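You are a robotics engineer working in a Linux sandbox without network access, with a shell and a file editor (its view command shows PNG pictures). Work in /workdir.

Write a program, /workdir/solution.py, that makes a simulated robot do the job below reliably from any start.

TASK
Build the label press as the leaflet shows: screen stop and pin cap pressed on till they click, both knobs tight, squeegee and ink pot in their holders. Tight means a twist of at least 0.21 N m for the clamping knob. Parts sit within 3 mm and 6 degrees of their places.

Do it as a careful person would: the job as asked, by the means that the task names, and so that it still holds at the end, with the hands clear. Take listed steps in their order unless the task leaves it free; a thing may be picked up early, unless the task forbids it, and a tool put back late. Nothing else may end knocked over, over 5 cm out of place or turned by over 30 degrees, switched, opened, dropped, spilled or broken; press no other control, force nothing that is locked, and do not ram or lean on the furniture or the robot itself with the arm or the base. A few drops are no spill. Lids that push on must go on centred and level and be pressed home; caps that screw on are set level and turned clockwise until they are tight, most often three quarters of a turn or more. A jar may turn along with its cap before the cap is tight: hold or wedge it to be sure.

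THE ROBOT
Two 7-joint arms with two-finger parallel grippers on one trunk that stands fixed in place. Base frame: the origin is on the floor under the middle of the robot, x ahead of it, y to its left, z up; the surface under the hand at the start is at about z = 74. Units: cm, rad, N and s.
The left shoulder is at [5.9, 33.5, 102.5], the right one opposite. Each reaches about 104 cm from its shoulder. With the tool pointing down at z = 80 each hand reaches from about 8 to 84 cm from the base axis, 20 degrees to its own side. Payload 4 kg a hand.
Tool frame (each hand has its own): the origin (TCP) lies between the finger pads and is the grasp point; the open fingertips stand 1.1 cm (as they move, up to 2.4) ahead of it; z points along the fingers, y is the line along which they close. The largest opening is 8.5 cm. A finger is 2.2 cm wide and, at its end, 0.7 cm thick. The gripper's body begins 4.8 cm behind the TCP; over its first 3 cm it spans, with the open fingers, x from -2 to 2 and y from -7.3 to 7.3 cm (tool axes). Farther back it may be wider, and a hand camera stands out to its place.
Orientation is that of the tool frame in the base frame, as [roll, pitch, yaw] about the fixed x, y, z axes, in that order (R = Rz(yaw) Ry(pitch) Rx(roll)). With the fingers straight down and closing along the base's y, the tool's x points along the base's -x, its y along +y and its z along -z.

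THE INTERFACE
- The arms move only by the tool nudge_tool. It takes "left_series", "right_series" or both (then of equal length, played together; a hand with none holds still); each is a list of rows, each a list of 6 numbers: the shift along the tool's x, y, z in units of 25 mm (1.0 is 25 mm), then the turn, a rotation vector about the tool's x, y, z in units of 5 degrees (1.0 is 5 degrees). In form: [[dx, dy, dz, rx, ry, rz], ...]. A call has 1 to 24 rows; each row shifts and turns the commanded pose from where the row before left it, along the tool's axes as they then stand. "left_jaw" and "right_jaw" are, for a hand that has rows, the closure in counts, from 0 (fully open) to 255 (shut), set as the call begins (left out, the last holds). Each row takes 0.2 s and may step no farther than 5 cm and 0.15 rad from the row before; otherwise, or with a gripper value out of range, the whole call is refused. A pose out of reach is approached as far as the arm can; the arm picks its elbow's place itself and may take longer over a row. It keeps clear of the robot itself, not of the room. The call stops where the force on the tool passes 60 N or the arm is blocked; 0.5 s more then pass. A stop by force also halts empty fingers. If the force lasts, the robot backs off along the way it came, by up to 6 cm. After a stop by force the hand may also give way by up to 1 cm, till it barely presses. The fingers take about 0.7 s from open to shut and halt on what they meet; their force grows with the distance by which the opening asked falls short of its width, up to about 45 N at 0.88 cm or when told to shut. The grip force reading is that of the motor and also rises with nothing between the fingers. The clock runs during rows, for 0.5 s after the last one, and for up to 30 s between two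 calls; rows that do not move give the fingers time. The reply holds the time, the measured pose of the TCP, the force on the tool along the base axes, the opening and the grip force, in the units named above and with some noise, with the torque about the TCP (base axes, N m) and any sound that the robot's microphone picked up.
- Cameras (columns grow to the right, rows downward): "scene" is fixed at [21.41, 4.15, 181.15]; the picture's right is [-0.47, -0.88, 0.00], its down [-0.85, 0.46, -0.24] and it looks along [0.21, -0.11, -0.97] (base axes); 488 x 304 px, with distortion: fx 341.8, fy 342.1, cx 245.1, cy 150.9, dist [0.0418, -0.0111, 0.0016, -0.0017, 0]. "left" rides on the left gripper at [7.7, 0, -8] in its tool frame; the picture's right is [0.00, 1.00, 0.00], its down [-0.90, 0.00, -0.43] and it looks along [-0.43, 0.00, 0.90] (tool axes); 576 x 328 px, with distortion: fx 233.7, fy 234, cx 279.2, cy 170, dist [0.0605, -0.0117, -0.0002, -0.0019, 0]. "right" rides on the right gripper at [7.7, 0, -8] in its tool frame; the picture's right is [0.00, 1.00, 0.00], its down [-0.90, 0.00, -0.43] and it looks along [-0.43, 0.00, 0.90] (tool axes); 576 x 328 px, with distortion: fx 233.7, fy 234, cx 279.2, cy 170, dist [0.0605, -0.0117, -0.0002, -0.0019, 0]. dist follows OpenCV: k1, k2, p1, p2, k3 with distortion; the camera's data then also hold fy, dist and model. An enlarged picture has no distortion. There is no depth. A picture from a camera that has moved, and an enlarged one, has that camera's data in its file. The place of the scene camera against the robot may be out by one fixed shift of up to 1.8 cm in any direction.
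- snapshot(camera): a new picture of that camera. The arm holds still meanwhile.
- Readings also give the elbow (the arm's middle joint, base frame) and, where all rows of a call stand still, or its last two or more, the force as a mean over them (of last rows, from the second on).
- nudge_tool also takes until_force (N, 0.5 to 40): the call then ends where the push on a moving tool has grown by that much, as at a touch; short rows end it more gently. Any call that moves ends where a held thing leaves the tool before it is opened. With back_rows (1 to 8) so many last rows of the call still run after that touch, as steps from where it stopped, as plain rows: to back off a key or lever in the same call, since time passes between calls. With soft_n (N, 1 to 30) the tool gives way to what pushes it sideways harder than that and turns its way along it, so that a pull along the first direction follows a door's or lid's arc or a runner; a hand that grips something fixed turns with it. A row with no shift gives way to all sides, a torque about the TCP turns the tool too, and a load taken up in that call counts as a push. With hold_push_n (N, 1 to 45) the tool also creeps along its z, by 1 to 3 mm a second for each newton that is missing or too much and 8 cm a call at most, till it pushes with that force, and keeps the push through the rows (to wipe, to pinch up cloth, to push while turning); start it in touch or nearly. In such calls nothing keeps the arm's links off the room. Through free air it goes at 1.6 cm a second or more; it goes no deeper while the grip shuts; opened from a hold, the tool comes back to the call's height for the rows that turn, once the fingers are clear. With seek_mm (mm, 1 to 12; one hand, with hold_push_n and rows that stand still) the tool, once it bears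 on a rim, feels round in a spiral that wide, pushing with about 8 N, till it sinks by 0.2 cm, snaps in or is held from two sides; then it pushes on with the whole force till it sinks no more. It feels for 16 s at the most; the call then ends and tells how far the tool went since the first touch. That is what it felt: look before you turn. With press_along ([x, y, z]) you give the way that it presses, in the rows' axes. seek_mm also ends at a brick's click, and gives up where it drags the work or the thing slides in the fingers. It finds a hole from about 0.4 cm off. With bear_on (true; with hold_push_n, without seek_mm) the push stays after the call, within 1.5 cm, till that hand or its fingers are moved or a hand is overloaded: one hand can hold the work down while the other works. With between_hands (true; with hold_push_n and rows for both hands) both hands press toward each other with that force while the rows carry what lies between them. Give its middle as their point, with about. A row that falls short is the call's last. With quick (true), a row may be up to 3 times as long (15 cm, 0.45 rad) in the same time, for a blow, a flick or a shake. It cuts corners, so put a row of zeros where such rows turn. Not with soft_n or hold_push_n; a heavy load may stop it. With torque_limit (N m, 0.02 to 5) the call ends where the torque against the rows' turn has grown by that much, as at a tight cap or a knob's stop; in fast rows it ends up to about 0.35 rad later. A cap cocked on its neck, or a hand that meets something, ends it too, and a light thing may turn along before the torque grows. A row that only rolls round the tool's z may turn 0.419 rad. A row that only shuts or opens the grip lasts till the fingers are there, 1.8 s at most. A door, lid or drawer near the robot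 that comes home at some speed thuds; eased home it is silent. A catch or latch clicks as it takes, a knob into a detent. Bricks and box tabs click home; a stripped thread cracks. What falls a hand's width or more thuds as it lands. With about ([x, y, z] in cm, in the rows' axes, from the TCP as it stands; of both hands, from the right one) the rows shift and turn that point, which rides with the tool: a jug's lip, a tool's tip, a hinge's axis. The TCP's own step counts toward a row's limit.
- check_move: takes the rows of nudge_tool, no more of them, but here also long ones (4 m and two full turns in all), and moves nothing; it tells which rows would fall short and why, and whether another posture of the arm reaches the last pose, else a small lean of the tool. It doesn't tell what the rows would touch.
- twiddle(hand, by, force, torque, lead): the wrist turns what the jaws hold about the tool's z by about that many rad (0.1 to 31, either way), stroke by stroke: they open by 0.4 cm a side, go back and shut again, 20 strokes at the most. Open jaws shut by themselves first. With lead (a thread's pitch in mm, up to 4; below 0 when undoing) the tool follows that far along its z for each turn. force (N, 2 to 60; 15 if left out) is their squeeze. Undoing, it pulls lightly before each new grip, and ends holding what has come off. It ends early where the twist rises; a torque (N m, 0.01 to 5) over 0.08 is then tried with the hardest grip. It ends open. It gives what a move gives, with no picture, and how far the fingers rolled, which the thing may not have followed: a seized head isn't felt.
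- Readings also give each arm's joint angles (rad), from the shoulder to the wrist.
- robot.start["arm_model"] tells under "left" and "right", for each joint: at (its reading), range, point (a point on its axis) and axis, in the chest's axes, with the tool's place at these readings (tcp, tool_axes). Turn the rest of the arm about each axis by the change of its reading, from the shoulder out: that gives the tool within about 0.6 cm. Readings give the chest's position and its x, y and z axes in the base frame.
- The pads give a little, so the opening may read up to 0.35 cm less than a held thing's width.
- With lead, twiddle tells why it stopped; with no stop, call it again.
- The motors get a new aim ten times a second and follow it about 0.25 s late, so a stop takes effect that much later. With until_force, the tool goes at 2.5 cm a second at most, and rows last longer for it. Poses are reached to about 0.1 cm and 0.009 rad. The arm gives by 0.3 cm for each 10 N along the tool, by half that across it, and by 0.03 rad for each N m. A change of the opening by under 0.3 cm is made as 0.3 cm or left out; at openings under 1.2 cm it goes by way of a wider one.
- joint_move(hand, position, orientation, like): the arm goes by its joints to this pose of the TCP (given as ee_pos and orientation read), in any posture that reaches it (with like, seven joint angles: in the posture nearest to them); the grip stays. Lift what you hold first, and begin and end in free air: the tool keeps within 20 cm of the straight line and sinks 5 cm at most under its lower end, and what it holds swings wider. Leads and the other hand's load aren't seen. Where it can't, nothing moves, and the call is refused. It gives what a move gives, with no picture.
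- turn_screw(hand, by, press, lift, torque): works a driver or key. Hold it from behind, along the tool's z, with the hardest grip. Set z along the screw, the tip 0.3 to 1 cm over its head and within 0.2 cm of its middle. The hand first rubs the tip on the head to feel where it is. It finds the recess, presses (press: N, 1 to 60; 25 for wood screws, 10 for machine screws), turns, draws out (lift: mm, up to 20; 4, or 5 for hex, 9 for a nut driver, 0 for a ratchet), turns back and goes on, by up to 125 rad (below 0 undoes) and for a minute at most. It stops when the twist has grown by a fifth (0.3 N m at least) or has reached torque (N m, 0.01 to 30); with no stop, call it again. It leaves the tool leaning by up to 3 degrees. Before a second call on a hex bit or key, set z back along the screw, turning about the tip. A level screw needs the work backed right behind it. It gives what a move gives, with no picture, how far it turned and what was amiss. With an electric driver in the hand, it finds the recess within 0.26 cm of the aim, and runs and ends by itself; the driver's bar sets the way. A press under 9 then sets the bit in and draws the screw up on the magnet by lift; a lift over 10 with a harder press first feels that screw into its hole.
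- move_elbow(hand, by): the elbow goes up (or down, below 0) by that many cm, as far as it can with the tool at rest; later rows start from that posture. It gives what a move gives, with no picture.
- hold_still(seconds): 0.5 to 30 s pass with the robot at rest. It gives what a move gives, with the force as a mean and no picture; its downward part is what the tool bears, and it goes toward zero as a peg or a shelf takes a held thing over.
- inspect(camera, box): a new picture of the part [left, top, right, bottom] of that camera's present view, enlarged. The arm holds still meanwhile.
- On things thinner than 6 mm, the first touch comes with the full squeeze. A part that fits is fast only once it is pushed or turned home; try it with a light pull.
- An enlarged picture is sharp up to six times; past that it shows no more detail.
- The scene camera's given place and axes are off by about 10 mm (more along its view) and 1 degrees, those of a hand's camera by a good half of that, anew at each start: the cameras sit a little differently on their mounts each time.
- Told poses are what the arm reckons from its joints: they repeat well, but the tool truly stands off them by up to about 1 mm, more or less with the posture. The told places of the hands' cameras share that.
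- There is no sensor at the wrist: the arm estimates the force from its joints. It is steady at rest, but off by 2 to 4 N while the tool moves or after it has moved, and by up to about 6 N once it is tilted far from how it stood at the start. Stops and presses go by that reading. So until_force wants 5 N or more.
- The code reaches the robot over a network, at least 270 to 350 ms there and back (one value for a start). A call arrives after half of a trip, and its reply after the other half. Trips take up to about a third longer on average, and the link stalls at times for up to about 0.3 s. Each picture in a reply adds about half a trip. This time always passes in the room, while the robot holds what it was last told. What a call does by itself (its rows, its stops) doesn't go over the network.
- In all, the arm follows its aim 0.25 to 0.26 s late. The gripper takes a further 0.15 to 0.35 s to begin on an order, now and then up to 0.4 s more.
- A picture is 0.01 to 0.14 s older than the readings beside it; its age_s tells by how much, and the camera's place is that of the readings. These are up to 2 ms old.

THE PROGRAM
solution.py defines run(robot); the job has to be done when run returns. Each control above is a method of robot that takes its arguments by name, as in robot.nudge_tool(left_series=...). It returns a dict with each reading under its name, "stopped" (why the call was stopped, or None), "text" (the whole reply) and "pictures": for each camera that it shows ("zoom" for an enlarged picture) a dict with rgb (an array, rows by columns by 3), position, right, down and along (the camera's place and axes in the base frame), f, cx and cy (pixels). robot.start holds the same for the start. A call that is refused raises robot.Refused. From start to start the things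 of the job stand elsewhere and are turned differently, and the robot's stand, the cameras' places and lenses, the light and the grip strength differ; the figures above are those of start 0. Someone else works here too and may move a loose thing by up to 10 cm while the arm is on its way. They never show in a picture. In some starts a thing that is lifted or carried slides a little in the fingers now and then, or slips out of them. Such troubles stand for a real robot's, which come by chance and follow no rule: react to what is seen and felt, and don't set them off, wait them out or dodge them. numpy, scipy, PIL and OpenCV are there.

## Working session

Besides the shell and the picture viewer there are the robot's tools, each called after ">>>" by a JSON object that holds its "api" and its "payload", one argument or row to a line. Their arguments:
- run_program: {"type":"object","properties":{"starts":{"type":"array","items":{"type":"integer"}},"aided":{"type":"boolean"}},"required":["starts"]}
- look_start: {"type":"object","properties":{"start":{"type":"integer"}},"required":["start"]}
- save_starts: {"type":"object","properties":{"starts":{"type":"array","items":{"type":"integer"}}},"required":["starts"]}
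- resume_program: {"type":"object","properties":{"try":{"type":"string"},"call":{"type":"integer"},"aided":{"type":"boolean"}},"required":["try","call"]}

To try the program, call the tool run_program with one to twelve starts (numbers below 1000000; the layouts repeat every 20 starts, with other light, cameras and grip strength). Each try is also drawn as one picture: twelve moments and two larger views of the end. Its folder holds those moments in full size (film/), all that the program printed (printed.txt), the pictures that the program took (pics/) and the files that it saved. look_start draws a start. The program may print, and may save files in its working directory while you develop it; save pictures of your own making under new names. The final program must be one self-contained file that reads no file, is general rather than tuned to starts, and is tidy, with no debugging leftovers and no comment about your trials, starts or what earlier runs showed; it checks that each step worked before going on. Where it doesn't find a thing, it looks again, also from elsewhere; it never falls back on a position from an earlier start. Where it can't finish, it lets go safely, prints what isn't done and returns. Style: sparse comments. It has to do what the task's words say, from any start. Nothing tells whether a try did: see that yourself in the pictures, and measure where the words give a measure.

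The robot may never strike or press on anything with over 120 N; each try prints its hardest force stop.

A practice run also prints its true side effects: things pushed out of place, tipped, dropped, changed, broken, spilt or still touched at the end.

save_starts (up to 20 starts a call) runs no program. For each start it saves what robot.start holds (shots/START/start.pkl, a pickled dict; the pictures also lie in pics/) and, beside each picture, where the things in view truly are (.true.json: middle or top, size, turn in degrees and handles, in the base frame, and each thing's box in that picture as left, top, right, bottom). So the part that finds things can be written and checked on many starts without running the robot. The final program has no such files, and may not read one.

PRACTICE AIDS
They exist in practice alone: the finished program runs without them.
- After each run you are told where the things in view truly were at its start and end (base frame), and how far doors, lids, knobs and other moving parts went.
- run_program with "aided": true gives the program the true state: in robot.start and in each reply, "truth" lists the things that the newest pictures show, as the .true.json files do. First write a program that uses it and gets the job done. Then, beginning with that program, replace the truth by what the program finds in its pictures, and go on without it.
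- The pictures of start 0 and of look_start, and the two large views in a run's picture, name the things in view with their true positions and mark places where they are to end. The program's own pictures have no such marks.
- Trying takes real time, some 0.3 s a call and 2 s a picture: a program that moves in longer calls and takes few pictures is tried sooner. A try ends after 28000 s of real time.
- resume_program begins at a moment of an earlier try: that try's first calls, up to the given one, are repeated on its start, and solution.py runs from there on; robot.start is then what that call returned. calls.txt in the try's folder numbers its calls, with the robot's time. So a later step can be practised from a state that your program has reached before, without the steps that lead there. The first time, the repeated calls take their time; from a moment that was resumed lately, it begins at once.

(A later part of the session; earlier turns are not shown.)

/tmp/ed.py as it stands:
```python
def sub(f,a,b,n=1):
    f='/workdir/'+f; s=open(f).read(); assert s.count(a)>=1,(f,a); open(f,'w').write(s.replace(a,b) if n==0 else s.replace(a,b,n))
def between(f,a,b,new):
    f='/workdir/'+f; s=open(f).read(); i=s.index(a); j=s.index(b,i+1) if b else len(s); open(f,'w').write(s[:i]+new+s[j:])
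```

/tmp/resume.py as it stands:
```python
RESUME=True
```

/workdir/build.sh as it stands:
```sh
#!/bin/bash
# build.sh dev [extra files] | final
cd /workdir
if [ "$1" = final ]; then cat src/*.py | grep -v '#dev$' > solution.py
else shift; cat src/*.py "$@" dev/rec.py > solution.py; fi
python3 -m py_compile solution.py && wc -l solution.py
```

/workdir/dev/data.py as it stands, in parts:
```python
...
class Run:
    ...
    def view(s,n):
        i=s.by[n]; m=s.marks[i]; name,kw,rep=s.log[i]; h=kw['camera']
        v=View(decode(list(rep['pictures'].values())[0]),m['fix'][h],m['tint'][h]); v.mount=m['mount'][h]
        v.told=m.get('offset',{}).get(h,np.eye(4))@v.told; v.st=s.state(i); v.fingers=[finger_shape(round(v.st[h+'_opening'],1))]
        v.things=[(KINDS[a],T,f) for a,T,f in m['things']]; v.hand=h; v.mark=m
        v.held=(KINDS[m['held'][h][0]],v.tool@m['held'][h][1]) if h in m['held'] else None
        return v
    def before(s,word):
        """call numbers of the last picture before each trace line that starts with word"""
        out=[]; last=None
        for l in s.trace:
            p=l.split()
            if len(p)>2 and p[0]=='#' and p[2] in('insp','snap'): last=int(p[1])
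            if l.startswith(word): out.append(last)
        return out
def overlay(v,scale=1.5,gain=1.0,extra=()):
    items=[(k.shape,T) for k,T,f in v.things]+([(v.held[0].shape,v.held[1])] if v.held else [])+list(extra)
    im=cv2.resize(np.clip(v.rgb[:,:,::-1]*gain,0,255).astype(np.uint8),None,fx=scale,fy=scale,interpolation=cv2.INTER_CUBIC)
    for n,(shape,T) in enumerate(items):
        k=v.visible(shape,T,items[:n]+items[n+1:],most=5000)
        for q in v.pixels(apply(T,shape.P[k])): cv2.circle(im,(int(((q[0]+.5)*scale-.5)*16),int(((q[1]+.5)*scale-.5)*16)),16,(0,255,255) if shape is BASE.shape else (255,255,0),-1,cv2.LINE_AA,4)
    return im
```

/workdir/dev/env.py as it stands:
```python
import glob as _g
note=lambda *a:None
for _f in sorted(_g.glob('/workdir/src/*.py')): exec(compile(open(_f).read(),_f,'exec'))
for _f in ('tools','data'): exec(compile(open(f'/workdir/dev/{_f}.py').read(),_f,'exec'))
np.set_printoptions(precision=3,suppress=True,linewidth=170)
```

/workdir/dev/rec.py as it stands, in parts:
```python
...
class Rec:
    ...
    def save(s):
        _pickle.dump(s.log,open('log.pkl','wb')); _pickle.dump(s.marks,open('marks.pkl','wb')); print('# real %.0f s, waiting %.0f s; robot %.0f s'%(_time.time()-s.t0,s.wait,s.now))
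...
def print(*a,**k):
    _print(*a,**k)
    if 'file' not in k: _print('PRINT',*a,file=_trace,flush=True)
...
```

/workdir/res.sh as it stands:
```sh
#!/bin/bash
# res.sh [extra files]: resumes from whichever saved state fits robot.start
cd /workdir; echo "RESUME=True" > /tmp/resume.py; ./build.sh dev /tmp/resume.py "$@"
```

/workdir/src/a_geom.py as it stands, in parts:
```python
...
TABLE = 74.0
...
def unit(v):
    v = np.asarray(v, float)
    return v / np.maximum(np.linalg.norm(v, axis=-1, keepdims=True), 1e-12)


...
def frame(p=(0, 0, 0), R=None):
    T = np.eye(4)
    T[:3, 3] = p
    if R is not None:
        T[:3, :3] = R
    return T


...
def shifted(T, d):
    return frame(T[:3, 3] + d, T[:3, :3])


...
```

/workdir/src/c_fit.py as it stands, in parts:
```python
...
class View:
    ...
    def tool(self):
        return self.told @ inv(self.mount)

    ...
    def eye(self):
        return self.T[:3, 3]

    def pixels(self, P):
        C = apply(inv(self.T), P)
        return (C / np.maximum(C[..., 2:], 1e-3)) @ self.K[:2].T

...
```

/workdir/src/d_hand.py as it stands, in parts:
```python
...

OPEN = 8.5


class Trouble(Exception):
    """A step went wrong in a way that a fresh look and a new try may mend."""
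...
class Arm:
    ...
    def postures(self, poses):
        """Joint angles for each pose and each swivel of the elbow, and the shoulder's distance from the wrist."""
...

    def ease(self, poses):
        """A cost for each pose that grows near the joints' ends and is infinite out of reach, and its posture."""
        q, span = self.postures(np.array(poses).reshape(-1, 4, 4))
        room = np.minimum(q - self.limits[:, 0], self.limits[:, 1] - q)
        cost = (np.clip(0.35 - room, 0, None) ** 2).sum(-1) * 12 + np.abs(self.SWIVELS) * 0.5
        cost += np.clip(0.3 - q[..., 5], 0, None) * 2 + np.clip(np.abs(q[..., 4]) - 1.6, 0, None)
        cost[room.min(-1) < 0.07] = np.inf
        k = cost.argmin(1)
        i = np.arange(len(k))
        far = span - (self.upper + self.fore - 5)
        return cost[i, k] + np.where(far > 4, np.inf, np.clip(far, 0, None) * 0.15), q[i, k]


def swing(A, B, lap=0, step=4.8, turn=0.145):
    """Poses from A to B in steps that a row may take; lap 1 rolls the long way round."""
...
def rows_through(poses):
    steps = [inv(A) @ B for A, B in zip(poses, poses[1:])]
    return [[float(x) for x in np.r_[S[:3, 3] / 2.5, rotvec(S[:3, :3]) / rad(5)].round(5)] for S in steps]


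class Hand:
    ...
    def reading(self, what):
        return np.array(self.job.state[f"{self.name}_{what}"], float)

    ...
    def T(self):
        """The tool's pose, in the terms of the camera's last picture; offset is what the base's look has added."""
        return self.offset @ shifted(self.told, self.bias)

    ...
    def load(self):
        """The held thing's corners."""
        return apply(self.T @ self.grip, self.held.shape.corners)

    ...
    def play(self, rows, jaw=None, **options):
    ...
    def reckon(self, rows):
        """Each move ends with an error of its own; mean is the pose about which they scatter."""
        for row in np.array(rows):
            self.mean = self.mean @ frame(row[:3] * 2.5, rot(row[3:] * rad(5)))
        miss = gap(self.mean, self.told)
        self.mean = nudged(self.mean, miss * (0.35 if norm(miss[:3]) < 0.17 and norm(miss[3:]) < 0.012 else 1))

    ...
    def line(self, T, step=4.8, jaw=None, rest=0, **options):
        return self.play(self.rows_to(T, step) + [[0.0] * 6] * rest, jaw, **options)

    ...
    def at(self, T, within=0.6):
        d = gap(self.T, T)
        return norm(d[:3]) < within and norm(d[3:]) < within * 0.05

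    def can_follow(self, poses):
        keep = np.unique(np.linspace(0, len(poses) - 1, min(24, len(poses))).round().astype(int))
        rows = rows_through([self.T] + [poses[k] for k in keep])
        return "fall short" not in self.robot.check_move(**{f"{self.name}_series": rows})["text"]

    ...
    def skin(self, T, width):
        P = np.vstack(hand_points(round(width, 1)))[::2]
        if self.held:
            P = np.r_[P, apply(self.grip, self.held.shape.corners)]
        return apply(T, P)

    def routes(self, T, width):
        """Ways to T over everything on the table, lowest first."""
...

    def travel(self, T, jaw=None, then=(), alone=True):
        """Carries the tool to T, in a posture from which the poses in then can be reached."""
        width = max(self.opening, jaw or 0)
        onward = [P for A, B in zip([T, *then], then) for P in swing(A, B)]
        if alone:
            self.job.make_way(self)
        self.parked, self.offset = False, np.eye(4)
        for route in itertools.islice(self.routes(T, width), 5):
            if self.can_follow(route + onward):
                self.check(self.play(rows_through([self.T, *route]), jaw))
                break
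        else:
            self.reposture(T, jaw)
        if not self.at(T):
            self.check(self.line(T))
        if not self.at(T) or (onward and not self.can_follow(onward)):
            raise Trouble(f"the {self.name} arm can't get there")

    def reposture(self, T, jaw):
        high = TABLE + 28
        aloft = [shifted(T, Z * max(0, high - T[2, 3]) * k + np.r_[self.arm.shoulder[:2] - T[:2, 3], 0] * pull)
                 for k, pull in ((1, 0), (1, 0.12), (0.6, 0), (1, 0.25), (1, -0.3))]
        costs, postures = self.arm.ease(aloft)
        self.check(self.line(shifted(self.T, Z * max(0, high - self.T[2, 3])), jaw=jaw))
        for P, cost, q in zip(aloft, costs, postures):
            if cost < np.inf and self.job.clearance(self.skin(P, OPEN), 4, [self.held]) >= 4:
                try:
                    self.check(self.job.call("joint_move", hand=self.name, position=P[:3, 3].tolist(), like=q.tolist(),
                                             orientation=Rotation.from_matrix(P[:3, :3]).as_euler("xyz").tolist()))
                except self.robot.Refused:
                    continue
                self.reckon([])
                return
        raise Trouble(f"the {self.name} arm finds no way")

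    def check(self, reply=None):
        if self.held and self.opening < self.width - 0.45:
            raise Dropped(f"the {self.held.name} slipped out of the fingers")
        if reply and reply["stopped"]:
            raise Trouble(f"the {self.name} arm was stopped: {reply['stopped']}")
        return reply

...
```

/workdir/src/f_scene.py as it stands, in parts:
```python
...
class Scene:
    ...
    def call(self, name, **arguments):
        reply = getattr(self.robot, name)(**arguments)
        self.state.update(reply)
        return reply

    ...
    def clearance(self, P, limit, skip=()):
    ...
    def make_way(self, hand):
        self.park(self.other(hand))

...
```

```bash
cd /workdir; awk '/plan hinge pin/{p=1} p' runs/011_start45/trace.txt | cut -c1-330 | head -40
```

```text
plan hinge pin [120 96] [76 76] [ 0. 20.]
 # 354 451.0 nudge r8 [34.01, -60.02, 105.96] F[0.5, 0.9, 1.5] w8.53 
 # 356 455.3 nudge l16 [51.25, 5.34, 84.69] F[-0.4, 0.4, -1.3] w8.53 {'left_jaw': 0} 
 # 358 insp left [90, 0, 453, 206]
relook hinge pin [ 0.13 0.14 0. -0. 0. 0. ] 0.38 0.87
 # 359 458.3 nudge l3 [51.33, 5.6, 81.43] F[1.7, 0.1, -0.3] w4.65 {'left_jaw': 117} 
 # 360 460.6 nudge l1 [51.27, 5.63, 77.69] F[1.0, 0.2, -0.1] w4.65 {'until_force': 9} 
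 # 361 462.2 nudge l1 [51.37, 5.64, 77.68] F[3.5, -0.3, -1.0] w2.23 {'left_jaw': 255} 
 # 362 463.4 nudge l2 [51.34, 5.68, 79.68] F[1.3, 0.2, -2.5] w2.23 
 # 363 464.9 nudge l3 [51.31, 5.71, 84.67] F[1.0, 0.1, -1.9] w2.23 
 # 364 insp left [25, 0, 503, 272]
regard hinge pin (([-0.02, -0.01, -0.02, -0. , 0.01, 0. ]), 0.33) (([-0.08, -0.02, 0.07, -0. , 0.02, 0.01]), 0.44)
 # 365 check left hand would fall short: row 2, 3, 4, 6, 7, 8, 9 (row 2: joint 1 at its end (1 is at the shoulder); short by 2.4 cm and 0.017 rad; another posture of the arm reaches the last pose)
 # 366 check left hand would fall short: row 7, 8, 9, 10, 11, 12, 13, 14, 15 (row 7: joint 1 at its end (1 is at the shoulder); short by 1.6 cm and 0.017 rad; another posture of the arm reaches the last pose)
 # 367 check left hand would fall short: row 14, 15, 16, 17, 18, 19, 20, 21, 22 (row 14: joint 1 at its end (1 is at the shoulder); short by 3.1 cm and 0.0 rad; another posture of the arm reaches the last pose)
 # 368 check left hand would fall short: row 2, 3, 4, 7, 8, 9, 10 (row 2: joint 1 at its end (1 is at the shoulder); short by 2.7 cm and 0.017 rad; another posture of the arm reaches the last pose)
 # 369 check left hand would fall short: row 7, 8, 9, 10, 11, 12, 13, 14, 15, 16 (row 7: joint 1 at its end (1 is at the shoulder); short by 1.3 cm and 0.017 rad; another posture of the arm reaches the last pose)
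 # 370 469.0 nudge l4 [51.19, 5.68, 102.06] F[1.1, -0.3, -0.8] w2.23 
 # REFUSED joint_move it found no way there; nothing moved
 # REFUSED joint_move it found no way there; nothing moved
 # REFUSED joint_move it found no way there; nothing moved
 # REFUSED joint_move it found no way there; nothing moved
PRINT Traceback (most recent call last):
  File "solution.py", line 2028, in run
    try: _run(r)
         ~~~~^^^
  File "solution.py", line 1931, in run
    job.build()
    ~~~~~~~~~^^
  File "solution.py", line 1926, in build
    {STOP: self.fit_stop, PIN: self.fit_pin, CAP: self.fit_cap, KNOB: self.fit_knob}.get(seat.kind, self.fit_plain)(seat)
    ~~~~~~~~~~~~~~~~~~~~~~~~~~~~~~~~~~~~~~~~~~~~~~~~~~~~~~~~~~~~~~~~~~~~~~~~~~~~~~~~~~~~~~~~~~~~~~~~~~~~~~~~~~~~~~~^^^^^^
  File "solution.py", line 1875, in fit_pin
    hand = self.present(seat, self.hands_toward(-way))
  File "solution.py", line 1812, in present
    hand.travel(shifted(tool, -way * (seat.depth + 2)), then=[shifted(tool, -way * seat.drop)])
    ~~~~~~~~~~~^^^^^^^^^^^^^^^^^^^^^^^^^^^^^^^^^^^^^^^^^^^^^^^^^^^^^^^^^^^^^^^^^^^^^^^^^^^^^^^^
  File "solution.py", line 1140, in travel
    self.reposture(T, jaw)
    ~~~~~~~~~~~~~~^^^^^^^^
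```

```bash
cd /workdir; cat > /tmp/t6.py <<'E'
exec(open('/workdir/dev/env.py').read())
r=Run('011_start45'); st=r.log[0][2]
full=pickle.load(open('/workdir/runs/009_start45/log.pkl','rb'))
print(full[0][2]['arm_model']['left']['range'])
for name,kw,rep in r.log:
    if name=='nudge_tool' and 'left_series' in kw: print(rep['left_ee_pos'],rep['left_orientation'],rep['left_joint angles'],rep['left_elbow'])
    if name=='joint_move': print(np.round(kw['position'],1),np.round(kw['orientation'],2),np.round(kw['like'],2),rep)
print(st['right_joint angles'],r.log[-6][2]['right_joint angles'],r.log[-6][2]['right_elbow'])
for run in ('009_start40','009_start42','009_start45'):
  for name,kw,rep in Run(run).log:
    if name=='joint_move': print(run,kw['hand'],np.round(kw['like'],2),rep if isinstance(rep,str) else rep[kw['hand']+'_joint angles'])
import collections
for run in ('009_start40','009_start42','009_start45'):
  L=Run(run).log; print(run,[L[0][2][h+'_joint angles'] for h in('left','right')])
  for h in('left','right'): print([rep[h+'_joint angles'][0] for name,kw,rep in L if name=='nudge_tool' and len(kw.get(h+'_series',[]))>8])
E
python3 /tmp/t6.py
```

```text
[[-3.05433, 3.05433], [-2.19911, 2.19911], [-3.05433, 3.05433], [0.03491, 2.53073], [-3.05433, 3.05433], [-2.04204, 2.04204], [-3.05433, 3.05433]]
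[51.25, 5.34, 84.69] [3.14, 0.002, -1.559] [3.054, -1.087, 1.876, 1.511, 1.052, 1.332, 0.274] [43.01, 34.8, 122.6]
[51.33, 5.6, 81.43] [3.142, -0.004, -1.555] [3.051, -1.133, 1.908, 1.545, 1.101, 1.274, 0.246] [43.8, 35.01, 120.9]
[51.27, 5.63, 77.69] [3.14, -0.003, -1.546] [3.061, -1.185, 1.951, 1.569, 1.155, 1.218, 0.209] [44.69, 34.69, 118.89]
[51.37, 5.64, 77.68] [-3.141, -0.003, -1.545] [3.06, -1.185, 1.951, 1.567, 1.157, 1.216, 0.208] [44.69, 34.69, 118.89]
[51.34, 5.68, 79.68] [3.14, -0.003, -1.546] [3.054, -1.157, 1.927, 1.557, 1.127, 1.25, 0.225] [44.28, 34.98, 119.87]
[51.31, 5.71, 84.67] [-3.141, -0.001, -1.546] [3.042, -1.091, 1.868, 1.518, 1.059, 1.332, 0.262] [43.0, 35.28, 122.51]
[51.19, 5.68, 102.06] [3.14, -0.001, -1.546] [3.061, -0.941, 1.634, 1.227, 0.951, 1.719, 0.372] [39.63, 34.49, 127.79]
[ 46.   -6.4 102. ] [-3.14  0.02 -1.62] [0.8  0.65 0.   1.02 0.02 1.49 0.82] it found no way there; nothing moved
[ 41.3  -1.7 102. ] [-3.14  0.02 -1.62] [0.8  0.48 0.   1.32 0.02 1.36 0.82] it found no way there; nothing moved
[46.  -6.4 94. ] [-3.14  0.02 -1.62] [0.8  0.69 0.   1.2  0.02 1.27 0.82] it found no way there; nothing moved
[ 36.1   3.5 102. ] [-3.14  0.02 -1.62] [0.8  0.31 0.   1.57 0.02 1.27 0.81] it found no way there; nothing movedTraceback (most recent call last):
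  File "/tmp/t6.py", line 8, in <module>
    print(st['right_joint angles'],r.log[-6][2]['right_joint angles'],r.log[-6][2]['right_elbow'])
                                   ~~~~~~~~~~~~^^^^^^^^^^^^^^^^^^^^^^
KeyError: 'right_joint angles'
```

```bash
cd /workdir; cat > /tmp/t6.py <<'E'
exec(open('/workdir/dev/env.py').read())
np.set_printoptions(precision=1)
for s in range(20):
    st=pickle.load(open(f'/workdir/shots/{s}/start.pkl','rb')); print(s,*[np.array(st[h+'_joint angles']) for h in('left','right')],*[np.array(st[h+'_ee_pos']).round() for h in('left','right')])
for run in ('009_start40','009_start42','009_start45','008_start31','008_start30'):
  L=pickle.load(open(f'/workdir/runs/{run}/log.pkl','rb')); st=L[0][2]
  print(run,[np.array(L[0][2][h+'_joint angles']) for h in('left','right')])
  for name,kw,rep in L:
    if name=='joint_move': print('  jm',kw['hand'],np.array(st[kw['hand']+'_joint angles']),np.round(kw['like'],2),rep if isinstance(rep,str) else np.array(rep[kw['hand']+'_joint angles']))
    if isinstance(rep,dict) and 'left_ee_pos' in rep: st=rep
  for h in('left','right'): print('  ',h,' '.join('%.1f,%.1f,%.1f|'%tuple(rep[h+'_joint angles'][:3]) for name,kw,rep in L if name=='nudge_tool' and len(kw.get(h+'_series',[]))>5 and 'until_force' not in kw))
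E
python3 /tmp/t6.py
```

```text
0 [-0.1  0.3 -0.4  1.4  0.1  1.4  2.8] [-0.3  0.5 -1.   1.5  0.4  1.4  2.5] [ 48.  25. 107.] [ 50. -22. 102.]
1 [-0.9  0.6 -1.4  1.6  0.6  1.4  2.5] [-0.1  0.6 -0.8  1.4  0.4  1.4  2.5] [ 44.  31. 104.] [ 52. -17. 102.]
2 [-0.2  0.4 -0.7  1.4  0.3  1.4  2.7] [-0.   0.6 -0.7  1.3  0.4  1.4  2.5] [ 50.  22. 104.] [ 53. -14. 101.]
3 [-0.   0.2 -0.5  1.5  0.1  1.5  2.6] [-0.4  0.5 -1.1  1.4  0.5  1.5  2.5] [ 42.  18. 109.] [ 49. -23. 107.]
4 [ 0.1  0.3 -0.5  1.5  0.1  1.4  2.6] [-0.1  0.6 -0.8  1.4  0.4  1.4  2.5] [ 43.  15. 106.] [ 51. -18. 102.]
5 [ 0.4  0.5 -0.4  1.4  0.2  1.2  2.4] [ 2.1 -0.7  1.4  1.7  0.7  1.6  2.4] [46.  5. 99.] [ 42. -34. 108.]
6 [ 0.4  0.3 -0.5  1.6  0.1  1.3  2.3] [-0.9  0.7 -1.5  1.6  0.7  1.5  2.4] [ 37.   5. 103.] [ 47. -34. 101.]
7 [ 0.5  0.5  0.9  1.4 -0.4  1.4 -2.7] [-0.   0.6 -0.7  1.3  0.4  1.3  2.5] [ 54.  37. 103.] [ 52. -14. 100.]
8 [-0.1  0.3 -0.7  1.5  0.2  1.4  2.6] [-0.5  0.6 -0.9  1.4  0.5  1.4  2.7] [ 43.  17. 108.] [ 55. -31. 100.]
9 [-0.   0.2 -0.5  1.5  0.1  1.4  2.6] [-0.4  0.6 -1.1  1.5  0.5  1.4  2.4] [ 42.  18. 108.] [ 49. -23. 101.]
10 [ 0.3  0.5 -0.4  1.4  0.2  1.3  2.4] [ 0.2  0.7  0.9  1.3 -0.5  1.4 -2.5] [ 46.   6. 100.] [ 57. -49.  99.]
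11 [-0.5  0.6 -1.3  1.5  0.6  1.5  2.4] [-0.4  0.3 -1.   1.5  0.3  1.5  2.5] [ 49.  24. 103.] [ 42. -19. 108.]
12 [ 0.4  0.4  0.6  1.6 -0.3  1.3 -2.8] [ 0.2  0.3 -0.5  1.4  0.1  1.5  2.5] [ 51.  37. 101.] [ 44. -12. 108.]
13 [-0.1  0.6 -0.8  1.3  0.4  1.4  2.5] [-0.3  0.5 -0.9  1.5  0.4  1.3  2.5] [ 52.  17. 103.] [ 50. -21. 100.]
14 [-0.5  0.7 -1.3  1.6  0.7  1.4  2.3] [-0.3  0.5 -1.   1.4  0.4  1.4  2.5] [49. 24. 99.] [ 50. -21. 103.]
15 [-0.2  0.4 -0.6  1.6  0.3  1.2  2.7] [-0.6  0.6 -1.4  1.5  0.6  1.5  2.4] [50. 22. 99.] [ 48. -26. 104.]
16 [-0.2  0.4 -0.7  1.4  0.3  1.4  2.7] [ 0.   0.6 -0.7  1.3  0.4  1.4  2.5] [ 49.  23. 106.] [ 53. -13. 102.]
17 [-0.7  0.6 -1.1  1.6  0.5  1.3  2.7] [ 0.1  0.4 -0.5  1.4  0.2  1.5  2.5] [ 50.  34. 100.] [ 44. -12. 108.]
18 [ 0.   0.2 -0.5  1.5  0.1  1.4  2.6] [-0.1  0.5 -0.7  1.4  0.4  1.4  2.5] [ 42.  18. 108.] [ 52. -17. 101.]
19 [-0.2  0.5 -0.7  1.5  0.3  1.2  2.6] [-0.5  0.6 -1.2  1.4  0.5  1.5  2.5] [50. 21. 99.] [ 49. -23. 105.]
009_start40 [array([-0.2,  0.5, -0.7,  1.5,  0.3,  1.3,  2.6]), array([-0.3,  0.6, -1. ,  1.5,  0.5,  1.4,  2.5])]
  jm left [ 1.4 -0.5  1.7  1.6  0.5  1.5 -0.5] [ 0.8  0.4  0.   1.4 -0.   1.3 -0.3] [ 0.8  0.4  0.   1.4  0.   1.3 -0.3]
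   left 0.4,0.2,-0.1| 0.5,-0.4,-0.4| 0.1,0.3,1.2| 1.3,0.8,0.4| 0.1,1.4,-1.0| 0.3,0.6,-0.7| 1.7,1.3,1.0| 0.4,0.8,-0.4| 0.8,0.2,0.3| 1.1,-0.3,-0.0| 1.4,-0.6,1.6| 1.9,-0.3,1.5| 1.4,-0.5,1.7| 0.7,1.1,-0.6| 0.7,0.6,0.2| 0.9,1.0,0.1| -0.2,0.2,0.8|
   right -0.8,0.2,-0.2| -0.2,0.1,-0.7| -0.9,0.2,-0.4| -1.4,-0.1,-0.1| -0.9,-0.9,-0.6| -0.8,0.6,-1.0| 1.7,1.2,1.1| 0.3,0.4,-0.0| -1.0,1.2,-1.2| 1.5,0.5,1.0| 1.4,-0.5,1.7| 2.4,-0.3,1.8| 1.5,-0.7,1.5| 0.7,-0.9,0.9| 0.5,-0.4,-0.3| 1.7,-0.9,2.0| 1.5,-0.3,2.0| 1.5,1.1,1.2| 0.2,1.0,0.7| 0.1,0.3,1.2| 0.8,1.1,0.9| 0.4,0.8,0.3| 0.8,0.9,0.7| 0.6,0.8,0.8| 0.3,1.1,1.1| 0.7,0.8,0.8|
009_start42 [array([-0.7,  0.4, -1.2,  1.5,  0.4,  1.5,  2.6]), array([-0.1,  0.3, -0.8,  1.4,  0.2,  1.5,  2.5])]
   left 0.1,0.2,-0.5| 0.2,-0.4,-0.6| -0.2,0.2,0.8| 1.2,0.8,-0.0| 0.2,1.5,-1.3| 0.8,0.5,-0.1| 1.5,1.0,0.2| 0.3,1.1,-1.2| 0.1,0.2,-0.5| 0.2,-0.4,-0.6| -0.2,0.2,0.8| -0.6,0.6,-0.5| 0.5,1.3,0.1| -0.3,0.2,0.7| 1.0,0.9,-0.3| 1.0,1.1,-0.5| 0.4,0.5,-0.5| 1.1,0.8,0.3| -0.2,0.2,0.7|
   right -0.7,0.1,-0.0| 0.0,0.1,-0.4| -0.8,0.2,-0.2| -1.2,-0.1,0.1| -0.9,-0.9,-0.6| -0.8,0.4,-0.7| 1.7,1.2,1.3| 0.4,0.4,0.2| -1.1,1.1,-1.0| 1.5,0.5,1.1| 1.4,-0.7,1.5| 2.4,-0.3,1.7| 1.6,-0.8,1.4| 0.8,-1.0,0.9| 0.7,-0.4,-0.2| 0.2,0.4,1.4| 1.3,0.6,0.3| 1.0,0.8,1.1| 1.3,1.0,1.1| 0.7,0.7,0.7| 0.1,0.3,1.2| 0.3,1.2,1.2| 1.2,1.0,1.7|
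009_start45 [array([ 0.7,  0.4, -0.1,  1.5,  0. ,  1.3,  2.3]), array([ 0.7,  0.5,  1.3,  1.6, -0.5,  1.4, -2.6])]
   left 0.9,0.2,0.5| 1.2,-0.3,0.0| 1.4,-0.7,1.5| 1.6,0.8,0.4| 0.4,1.4,-1.0| 0.6,0.6,-0.7| 1.0,0.8,0.2| 1.5,0.3,1.3| 1.9,-0.2,2.6| 1.2,0.1,-0.4| 1.4,-0.5,1.6| 1.3,1.0,0.6| 0.8,1.2,-0.1| 1.3,0.5,0.9| 1.4,0.9,0.2| 1.8,0.6,1.0| 1.8,0.6,1.1| 1.4,1.1,0.7| 1.4,-0.5,1.7|
   right -0.1,0.2,0.8| 0.6,0.1,0.2| -0.1,0.2,0.6| -0.4,-0.2,0.8| -0.6,-0.7,-0.6| -0.0,0.0,0.6| 1.2,0.7,-0.0| -1.6,1.6,-1.6| -0.5,0.9,-2.0| -1.7,0.6,-2.0| -1.6,0.4,-1.2| -0.6,0.3,-1.2| -1.5,0.6,-1.4| -2.5,0.7,-2.0| -2.1,0.4,-3.1| -1.7,0.6,-1.5| -2.2,1.0,-1.8| -1.7,0.6,-1.5| -0.3,1.0,-1.3| -0.6,1.0,-1.3| -0.8,0.8,-1.2| -0.7,0.8,-0.5| -0.7,0.8,-1.3|
008_start31 [array([ 2.4, -0.8,  1.5,  1.6,  0.8,  1.6,  2.2]), array([-0.6,  0.4, -1.3,  1.5,  0.4,  1.5,  2.4])]
  jm right [-1.7 -1.2 -0.2  2.2 -0.7  2.   1.2] [-0.1  0.2 -0.   1.9 -0.6  1.1  2.2] [-0.2  0.2 -0.   1.9 -0.6  1.1  2.2]
   left 2.9,-0.2,2.3| 2.7,0.7,2.5| 1.8,-0.2,2.5| 1.4,0.7,0.4| 0.1,1.3,-1.0| 0.4,0.6,-0.8| 1.6,1.0,0.2| 0.3,0.8,-0.9| -0.3,0.9,-1.8| -0.5,0.6,-2.3| -1.6,0.9,-1.8|
   right -1.1,0.2,-0.5| -0.4,0.2,-0.9| -1.2,0.3,-0.8| -1.9,-0.1,-0.5| -1.7,-1.2,-0.2| 1.6,0.9,0.8| 0.1,0.4,-0.3| -1.1,1.4,-1.4| 1.2,0.3,0.4| 1.4,-0.6,1.6| 2.4,-0.3,1.7| 1.5,-0.7,1.5| 0.8,-0.9,0.9| 0.5,-0.4,-0.3| 1.1,-0.2,1.5| 0.8,0.9,0.9|
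008_start30 [array([ 0.5,  0.7, -0.3,  0.7,  0.2,  1.7,  2.5]), array([-0.7,  0.7, -1.2,  1.4,  0.6,  1.5,  2.6])]
  jm right [-1.6 -0.6 -1.   2.1 -0.8  1.3  1. ] [-0.7  0.4 -0.   1.9 -0.7  1.5  2.5] [-0.8  0.4 -0.   1.9 -0.7  1.5  2.5]
   left 0.8,0.1,0.3| 1.0,-0.3,-0.1| 1.4,-0.6,1.6| 1.5,0.8,0.4| 0.4,1.4,-1.0| 0.6,0.6,-0.7| 0.9,0.8,0.2| 1.5,0.3,1.3| 2.7,0.7,2.5| 1.8,-0.2,2.5|
   right -1.0,0.2,-0.4| -0.4,0.2,-0.9| -1.2,0.3,-0.7| -1.7,-0.1,-0.4| -1.6,-1.2,-0.3| -2.1,-0.8,-0.9| -2.6,-0.9,-1.2| -1.5,-1.9,-0.9| -1.9,-0.7,-1.5| 0.7,0.1,-0.2| 1.4,-0.5,1.6| 2.4,-0.3,1.7| 1.6,-0.7,1.4| 0.8,-1.0,0.9| 0.6,-0.4,-0.3| -0.0,0.6,0.3| 0.7,0.8,0.5|
```

```bash
cd /workdir; python3 - <<'E'
exec(open('/tmp/ed.py').read())
f='src/d_hand.py'
between(f,'    def travel(self','    def check(self','''    def travel(self, T, jaw=None, then=(), alone=True):
        """Carries the tool to T, in a posture from which the poses in then can be reached."""
        onward = [P for A, B in zip([T, *then], then) for P in swing(A, B)]
        if alone:
            self.job.make_way(self)
        self.parked, self.offset = False, np.eye(4)
        # High up the shoulder is near its dead point, and straight moves wind the arm up.
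        high = not self.held and self.T[2, 3] > ALOFT - 1
        if high or not self.glide(T, jaw, onward) or (self.wound > 1.8 and not self.held):
            self.reposture(T)
            if not self.glide(T, jaw, onward):
                raise Trouble(f"the {self.name} arm can't get there")
        if alone and 0.7 < self.wound < 1.5:
            self.check(self.job.call("move_elbow", hand=self.name, by=0.7 * (self.arm.elbow_top(self.T) - self.reading("elbow")[2])))
        if not self.at(T) or (onward and not self.can_follow(onward)):
            raise Trouble(f"the {self.name} arm can't get there")

    @property
    def wound(self):
        return abs(self.reading("joint angles")[2])

    def glide(self, T, jaw, onward):
        for route in itertools.islice(self.routes(T, max(self.opening, jaw or 0)), 4):
            if self.can_follow(route + onward):
                self.check(self.play(rows_through([self.T, *route]), jaw))
                if not self.at(T):
                    self.check(self.line(T))
                return True
        return False

    def reposture(self, T):
        """Goes by the joints, elbow up, to somewhere over T."""
        inward = np.r_[self.arm.shoulder[:2] - T[:2, 3], 0]
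        aloft = [shifted(T, Z * max(0, ALOFT - T[2, 3]) * k + inward * pull) for k, pull in ((1, 0), (1, 0.12), (0.6, 0), (1, 0.25), (1, -0.3))]
        choices = [(P, q) for P, cost, q in zip(aloft, *self.arm.ease(aloft))
                   if cost < np.inf and self.job.clearance(self.skin(P, OPEN), 4, [self.held]) >= 4][:2]
        out = self.T[:3, 3] - self.arm.shoulder
        hub = frame([*(self.arm.shoulder[:2] + unit(out[:2]) * 36), ALOFT + 6], self.T[:3, :3])
        for start in (shifted(self.T, Z * max(0, ALOFT - self.T[2, 3])), hub):
            if choices and not self.at(start, 1.5):
                self.check(self.line(start))
            for P, q in choices:
                try:
                    self.check(self.job.call("joint_move", hand=self.name, position=P[:3, 3].tolist(), like=q.tolist(),
                                             orientation=Rotation.from_matrix(P[:3, :3]).as_euler("xyz").tolist()))
                except self.robot.Refused:
                    continue
                return self.reckon([])

''')
sub(f,"OPEN = 8.5\n","OPEN = 8.5\nALOFT = TABLE + 27\n")
sub(f,'''    def ease(self, poses):''','''    def elbow_top(self, T):
        return self.shoulder[2] + self.upper * math.cos(self.postures(T[None])[0][0, 0, 1])

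    def ease(self, poses):''')
E
./res.sh
```

```text
2048 solution.py
```

>>> {"api": "resume_program", "payload": {
  "try": "009_start45",
  "call": 325
}}

```text
start 45: the program ran to its end; ended at 491 s after 53 calls; force stops 0; side effects: lp pin is still touched; picture: runs/012_start45/film.png
truly, at the start (base frame, cm): press base middle [34.3, -28.9, 77.3], turned -94.0 degrees; platen post middle [24.4, 13.1, 76.0], turned -6.0 degrees; label platen middle [23.7, 3.6, 75.0], turned 139.0 degrees; hinge block middle [55.8, -31.8, 77.7], turned 119.0 degrees; hinge block middle [30.6, -46.7, 77.7], turned -44.0 degrees; press head middle [55.3, -55.3, 75.7], turned 105.0 degrees; hinge pin middle [51.4, -1.6, 76.4], turned 0.0 degrees; printing screen middle [32.8, -73.5, 74.7], turned -149.0 degrees; clamp bar middle [24.9, -10.8, 74.5], turned -3.0 degrees; squeegee middle [38.9, 8.4, 74.9], turned -120.0 degrees; white ink pot middle [45.4, 22.4, 76.0], turned -56.0 degrees; pin cap middle [46.4, -44.2, 75.0], turned 90.0 degrees; screen stop middle [32.1, -1.0, 74.9], turned 109.0 degrees; clamping knob middle [37.3, -46.3, 75.1], turned -89.0 degrees; clamping knob middle [56.9, -72.2, 75.1], turned -166.0 degrees; leaflet middle [73.6, -35.7, 87.3], turned -82.0 degrees
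truly, at the end (base frame, cm): press base middle [34.3, -28.9, 77.3], turned -94.0 degrees; platen post middle [31.2, -28.7, 76.7], turned 177.0 degrees; label platen middle [31.2, -28.7, 78.7], turned 87.0 degrees; hinge block middle [44.5, -34.8, 78.4], turned 86.0 degrees; hinge block middle [45.2, -24.1, 78.4], turned 86.0 degrees; press head middle [42.9, -29.3, 80.9], turned -94.0 degrees; hinge pin middle [45.8, -14.0, 80.8], turned 14.0 degrees; printing screen middle [32.8, -73.5, 74.7], turned -149.0 degrees; clamp bar middle [24.9, -10.8, 74.5], turned -3.0 degrees; squeegee middle [38.9, 8.4, 74.9], turned -120.0 degrees; white ink pot middle [45.4, 22.4, 76.0], turned -56.0 degrees; pin cap middle [46.4, -44.2, 75.0], turned 90.0 degrees; screen stop middle [23.7, -28.2, 77.5], turned 25.0 degrees; clamping knob middle [37.3, -46.3, 75.1], turned -89.0 degrees; clamping knob middle [56.9, -72.2, 75.1], turned -166.0 degrees; leaflet middle [73.6, -35.7, 87.3], turned -82.0 degrees
Traceback (most recent call last):
  File "solution.py", line 2046, in run
    try: _run(r)
         ~~~~^^^
  File "solution.py", line 1949, in run
    job.build()
    ~~~~~~~~~^^
  File "solution.py", line 1944, in build
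    {STOP: self.fit_stop, PIN: self.fit_pin, CAP: self.fit_cap, KNOB: self.fit_knob}.get(seat.kind, self.fit_plain)(seat)
    ~~~~~~~~~~~~~~~~~~~~~~~~~~~~~~~~~~~~~~~~~~~~~~~~~~~~~~~~~~~~~~~~~~~~~~~~~~~~~~~~~~~~~~~~~~~~~~~~~~~~~~~~~~~~~~~^^^^^^
  File "solution.py", line 1896, in fit_pin
    self.line_up(hand, seat, helper if watching else None)
    ~~~~~~~~~~~~^^^^^^^^^^^^^^^^^^^^^^^^^^^^^^^^^^^^^^^^^^
  File "solution.py", line 1807, in line_up
    self.regard(hand, [self.look(eye, points, 1.0) for eye in (helper, hand) if eye])
                       ~~~~~~~~~^^^^^^^^^^^^^^^^^^
  File "solution.py", line 1791, in look
    raise Trouble("the base is not where it was")
<run_path>.Trouble: the base is not where it was

# real 113 s, waiting 111 s; robot 489 s
```

```bash
cd /workdir; awk '/plan hinge pin/{p=1} /PRINT/{p=0} p' runs/012_start45/trace.txt | cut -c1-250 | head -50; cat > /tmp/t4.py <<'E'
exec(open('/workdir/dev/env.py').read())
r=Run('012_start45')
ns=sorted(r.by)[-6:]
save('a.png',[overlay(r.view(n),1.3,1.0) for n in ns],2,1,ns)
E
python3 /tmp/t4.py
```

```text
plan hinge pin [120 96] [76 76] [ 0. 20.]
 # 355 457.5 nudge r8 [34.0, -60.08, 105.99] F[0.0, -0.1, 2.0] w8.53 
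 # 356 463.6 joint l0 [51.19, 5.42, 100.96] F[0.4, 0.2, -0.8] w8.53 
 # 358 465.5 nudge l4 [51.32, 5.43, 84.72] F[1.3, -0.1, -1.1] w8.53 {'left_jaw': 0} 
 # 360 insp left [92, 0, 453, 205]
relook hinge pin [ 0.03 0.12 0. -0. 0. 0. ] 0.36 0.85
 # 361 467.8 nudge l3 [51.25, 5.56, 81.48] F[1.2, 0.1, -1.5] w4.65 {'left_jaw': 117} 
 # 362 470.1 nudge l1 [51.27, 5.58, 77.75] F[0.8, -0.8, -0.2] w4.65 {'until_force': 9} 
 # 363 471.7 nudge l1 [51.31, 5.58, 77.77] F[2.2, -0.3, -0.3] w2.23 {'left_jaw': 255} 
 # 364 473.1 nudge l3 [51.21, 5.56, 79.83] F[0.4, 0.2, -3.0] w2.23 
 # 365 474.6 nudge l3 [51.23, 5.59, 84.8] F[0.0, 0.5, -2.4] w2.23 
 # 366 insp left [25, 0, 503, 272]
regard hinge pin (([ 0. , 0. , -0. , -0. , 0.01, -0. ]), 0.33) (([-0.4 , -0.04, 0.7 , 0. , 0.07, 0. ]), 0.42)
 # 368 477.5 nudge l5 [46.14, -6.88, 82.63] F[0.9, 0.0, -1.5] w2.23 
 # 370 check right hand would fall short: row 3, 4 (row 3: joint 4 at its end (1 is at the shoulder); short by 11.9 cm and 0.401 rad; no clear posture reaches the last pose from here; it does with the tool turned by [-0.122, -0.227, 0.052] rad about 
 # 371 check right hand would fall short: row 3, 4 (row 3: joint 4 at its end (1 is at the shoulder); short by 12.3 cm and 0.419 rad; another posture of the arm reaches the last pose)
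 # 372 487.1 joint r0 [28.07, -14.66, 100.98] F[-0.2, -1.6, 0.8] w8.53 
 # 374 489.1 nudge r4 [28.03, -14.71, 88.54] F[-0.6, 0.0, 2.5] w8.53 {'right_jaw': 0} 
 # 375 snap right 
 # 376 insp right [131, 127, 421, 293]
register [ 0.213 0.064 0.183 -0.007 -0.001 0.005] 0.6 482 [0.025 0.008 0.026 0.001 0.001 0.001 0.009]
 # 377 snap left 
 # 378 insp left [22, 0, 493, 268]
register [0. 0. 0. 0. 0. 0.] 0.0 0 [0.304 0.29 0.185 0.006 0.006 0.01 0.03 ]
```

View /workdir/view/a.png

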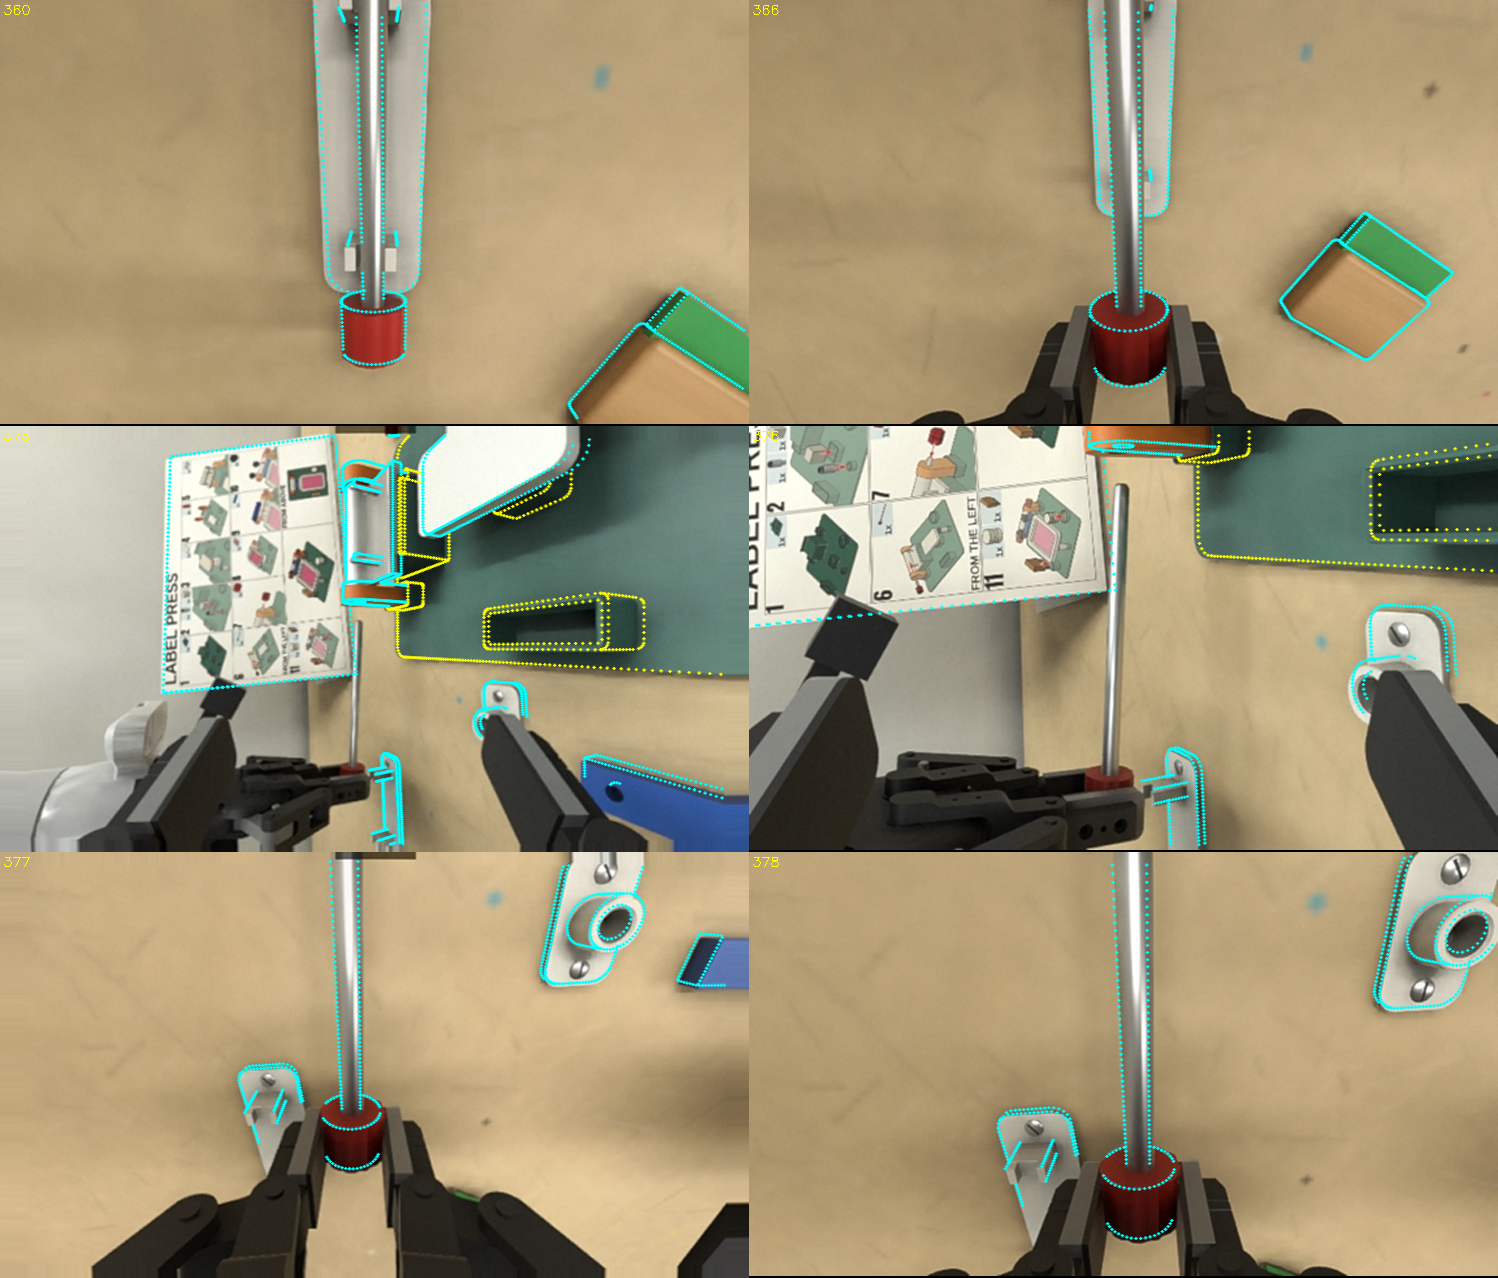

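```bash
cd /workdir; cat > /tmp/t4.py <<'E'
exec(open('/workdir/dev/env.py').read())
ims=[]
for name in('012_start45','011_start45'):
  r=Run(name)
  for n in r.before('regard hinge pin')+([376] if name[:3]=='012' else []):
    v=r.view(n)
    T=v.held[1] if v.held else None
    if T is None:
        g=r.view(366).mark['held']['left'][1]; T=r.view(377).tool@g
    x,y=np.meshgrid(np.arange(-2.6,14.5,0.02),np.arange(-1.5,1.5,0.02))
    side=unit(np.cross(T[:3,0],v.eye-T[:3,3]))
    P=T[:3,3]+x[...,None]*T[:3,0]+y[...,None]*side
    im=cv2.remap(v.rgb,v.pixels(P).astype(np.float32),None,cv2.INTER_CUBIC)[:,:,::-1].copy()
    im=cv2.resize(im,None,fx=2,fy=2)
    for yy in(-.35,.35,-1.11,1.11): im[int((yy+1.5)*100),::8]=(255,0,0)
    for xx in(-1.9,0,13.62): im[::8,int((xx+2.6)*100)]=(255,0,0)
    ims.append(im)
save('a.png',ims,1)
E
python3 /tmp/t4.py
```

```text
(no output)
```

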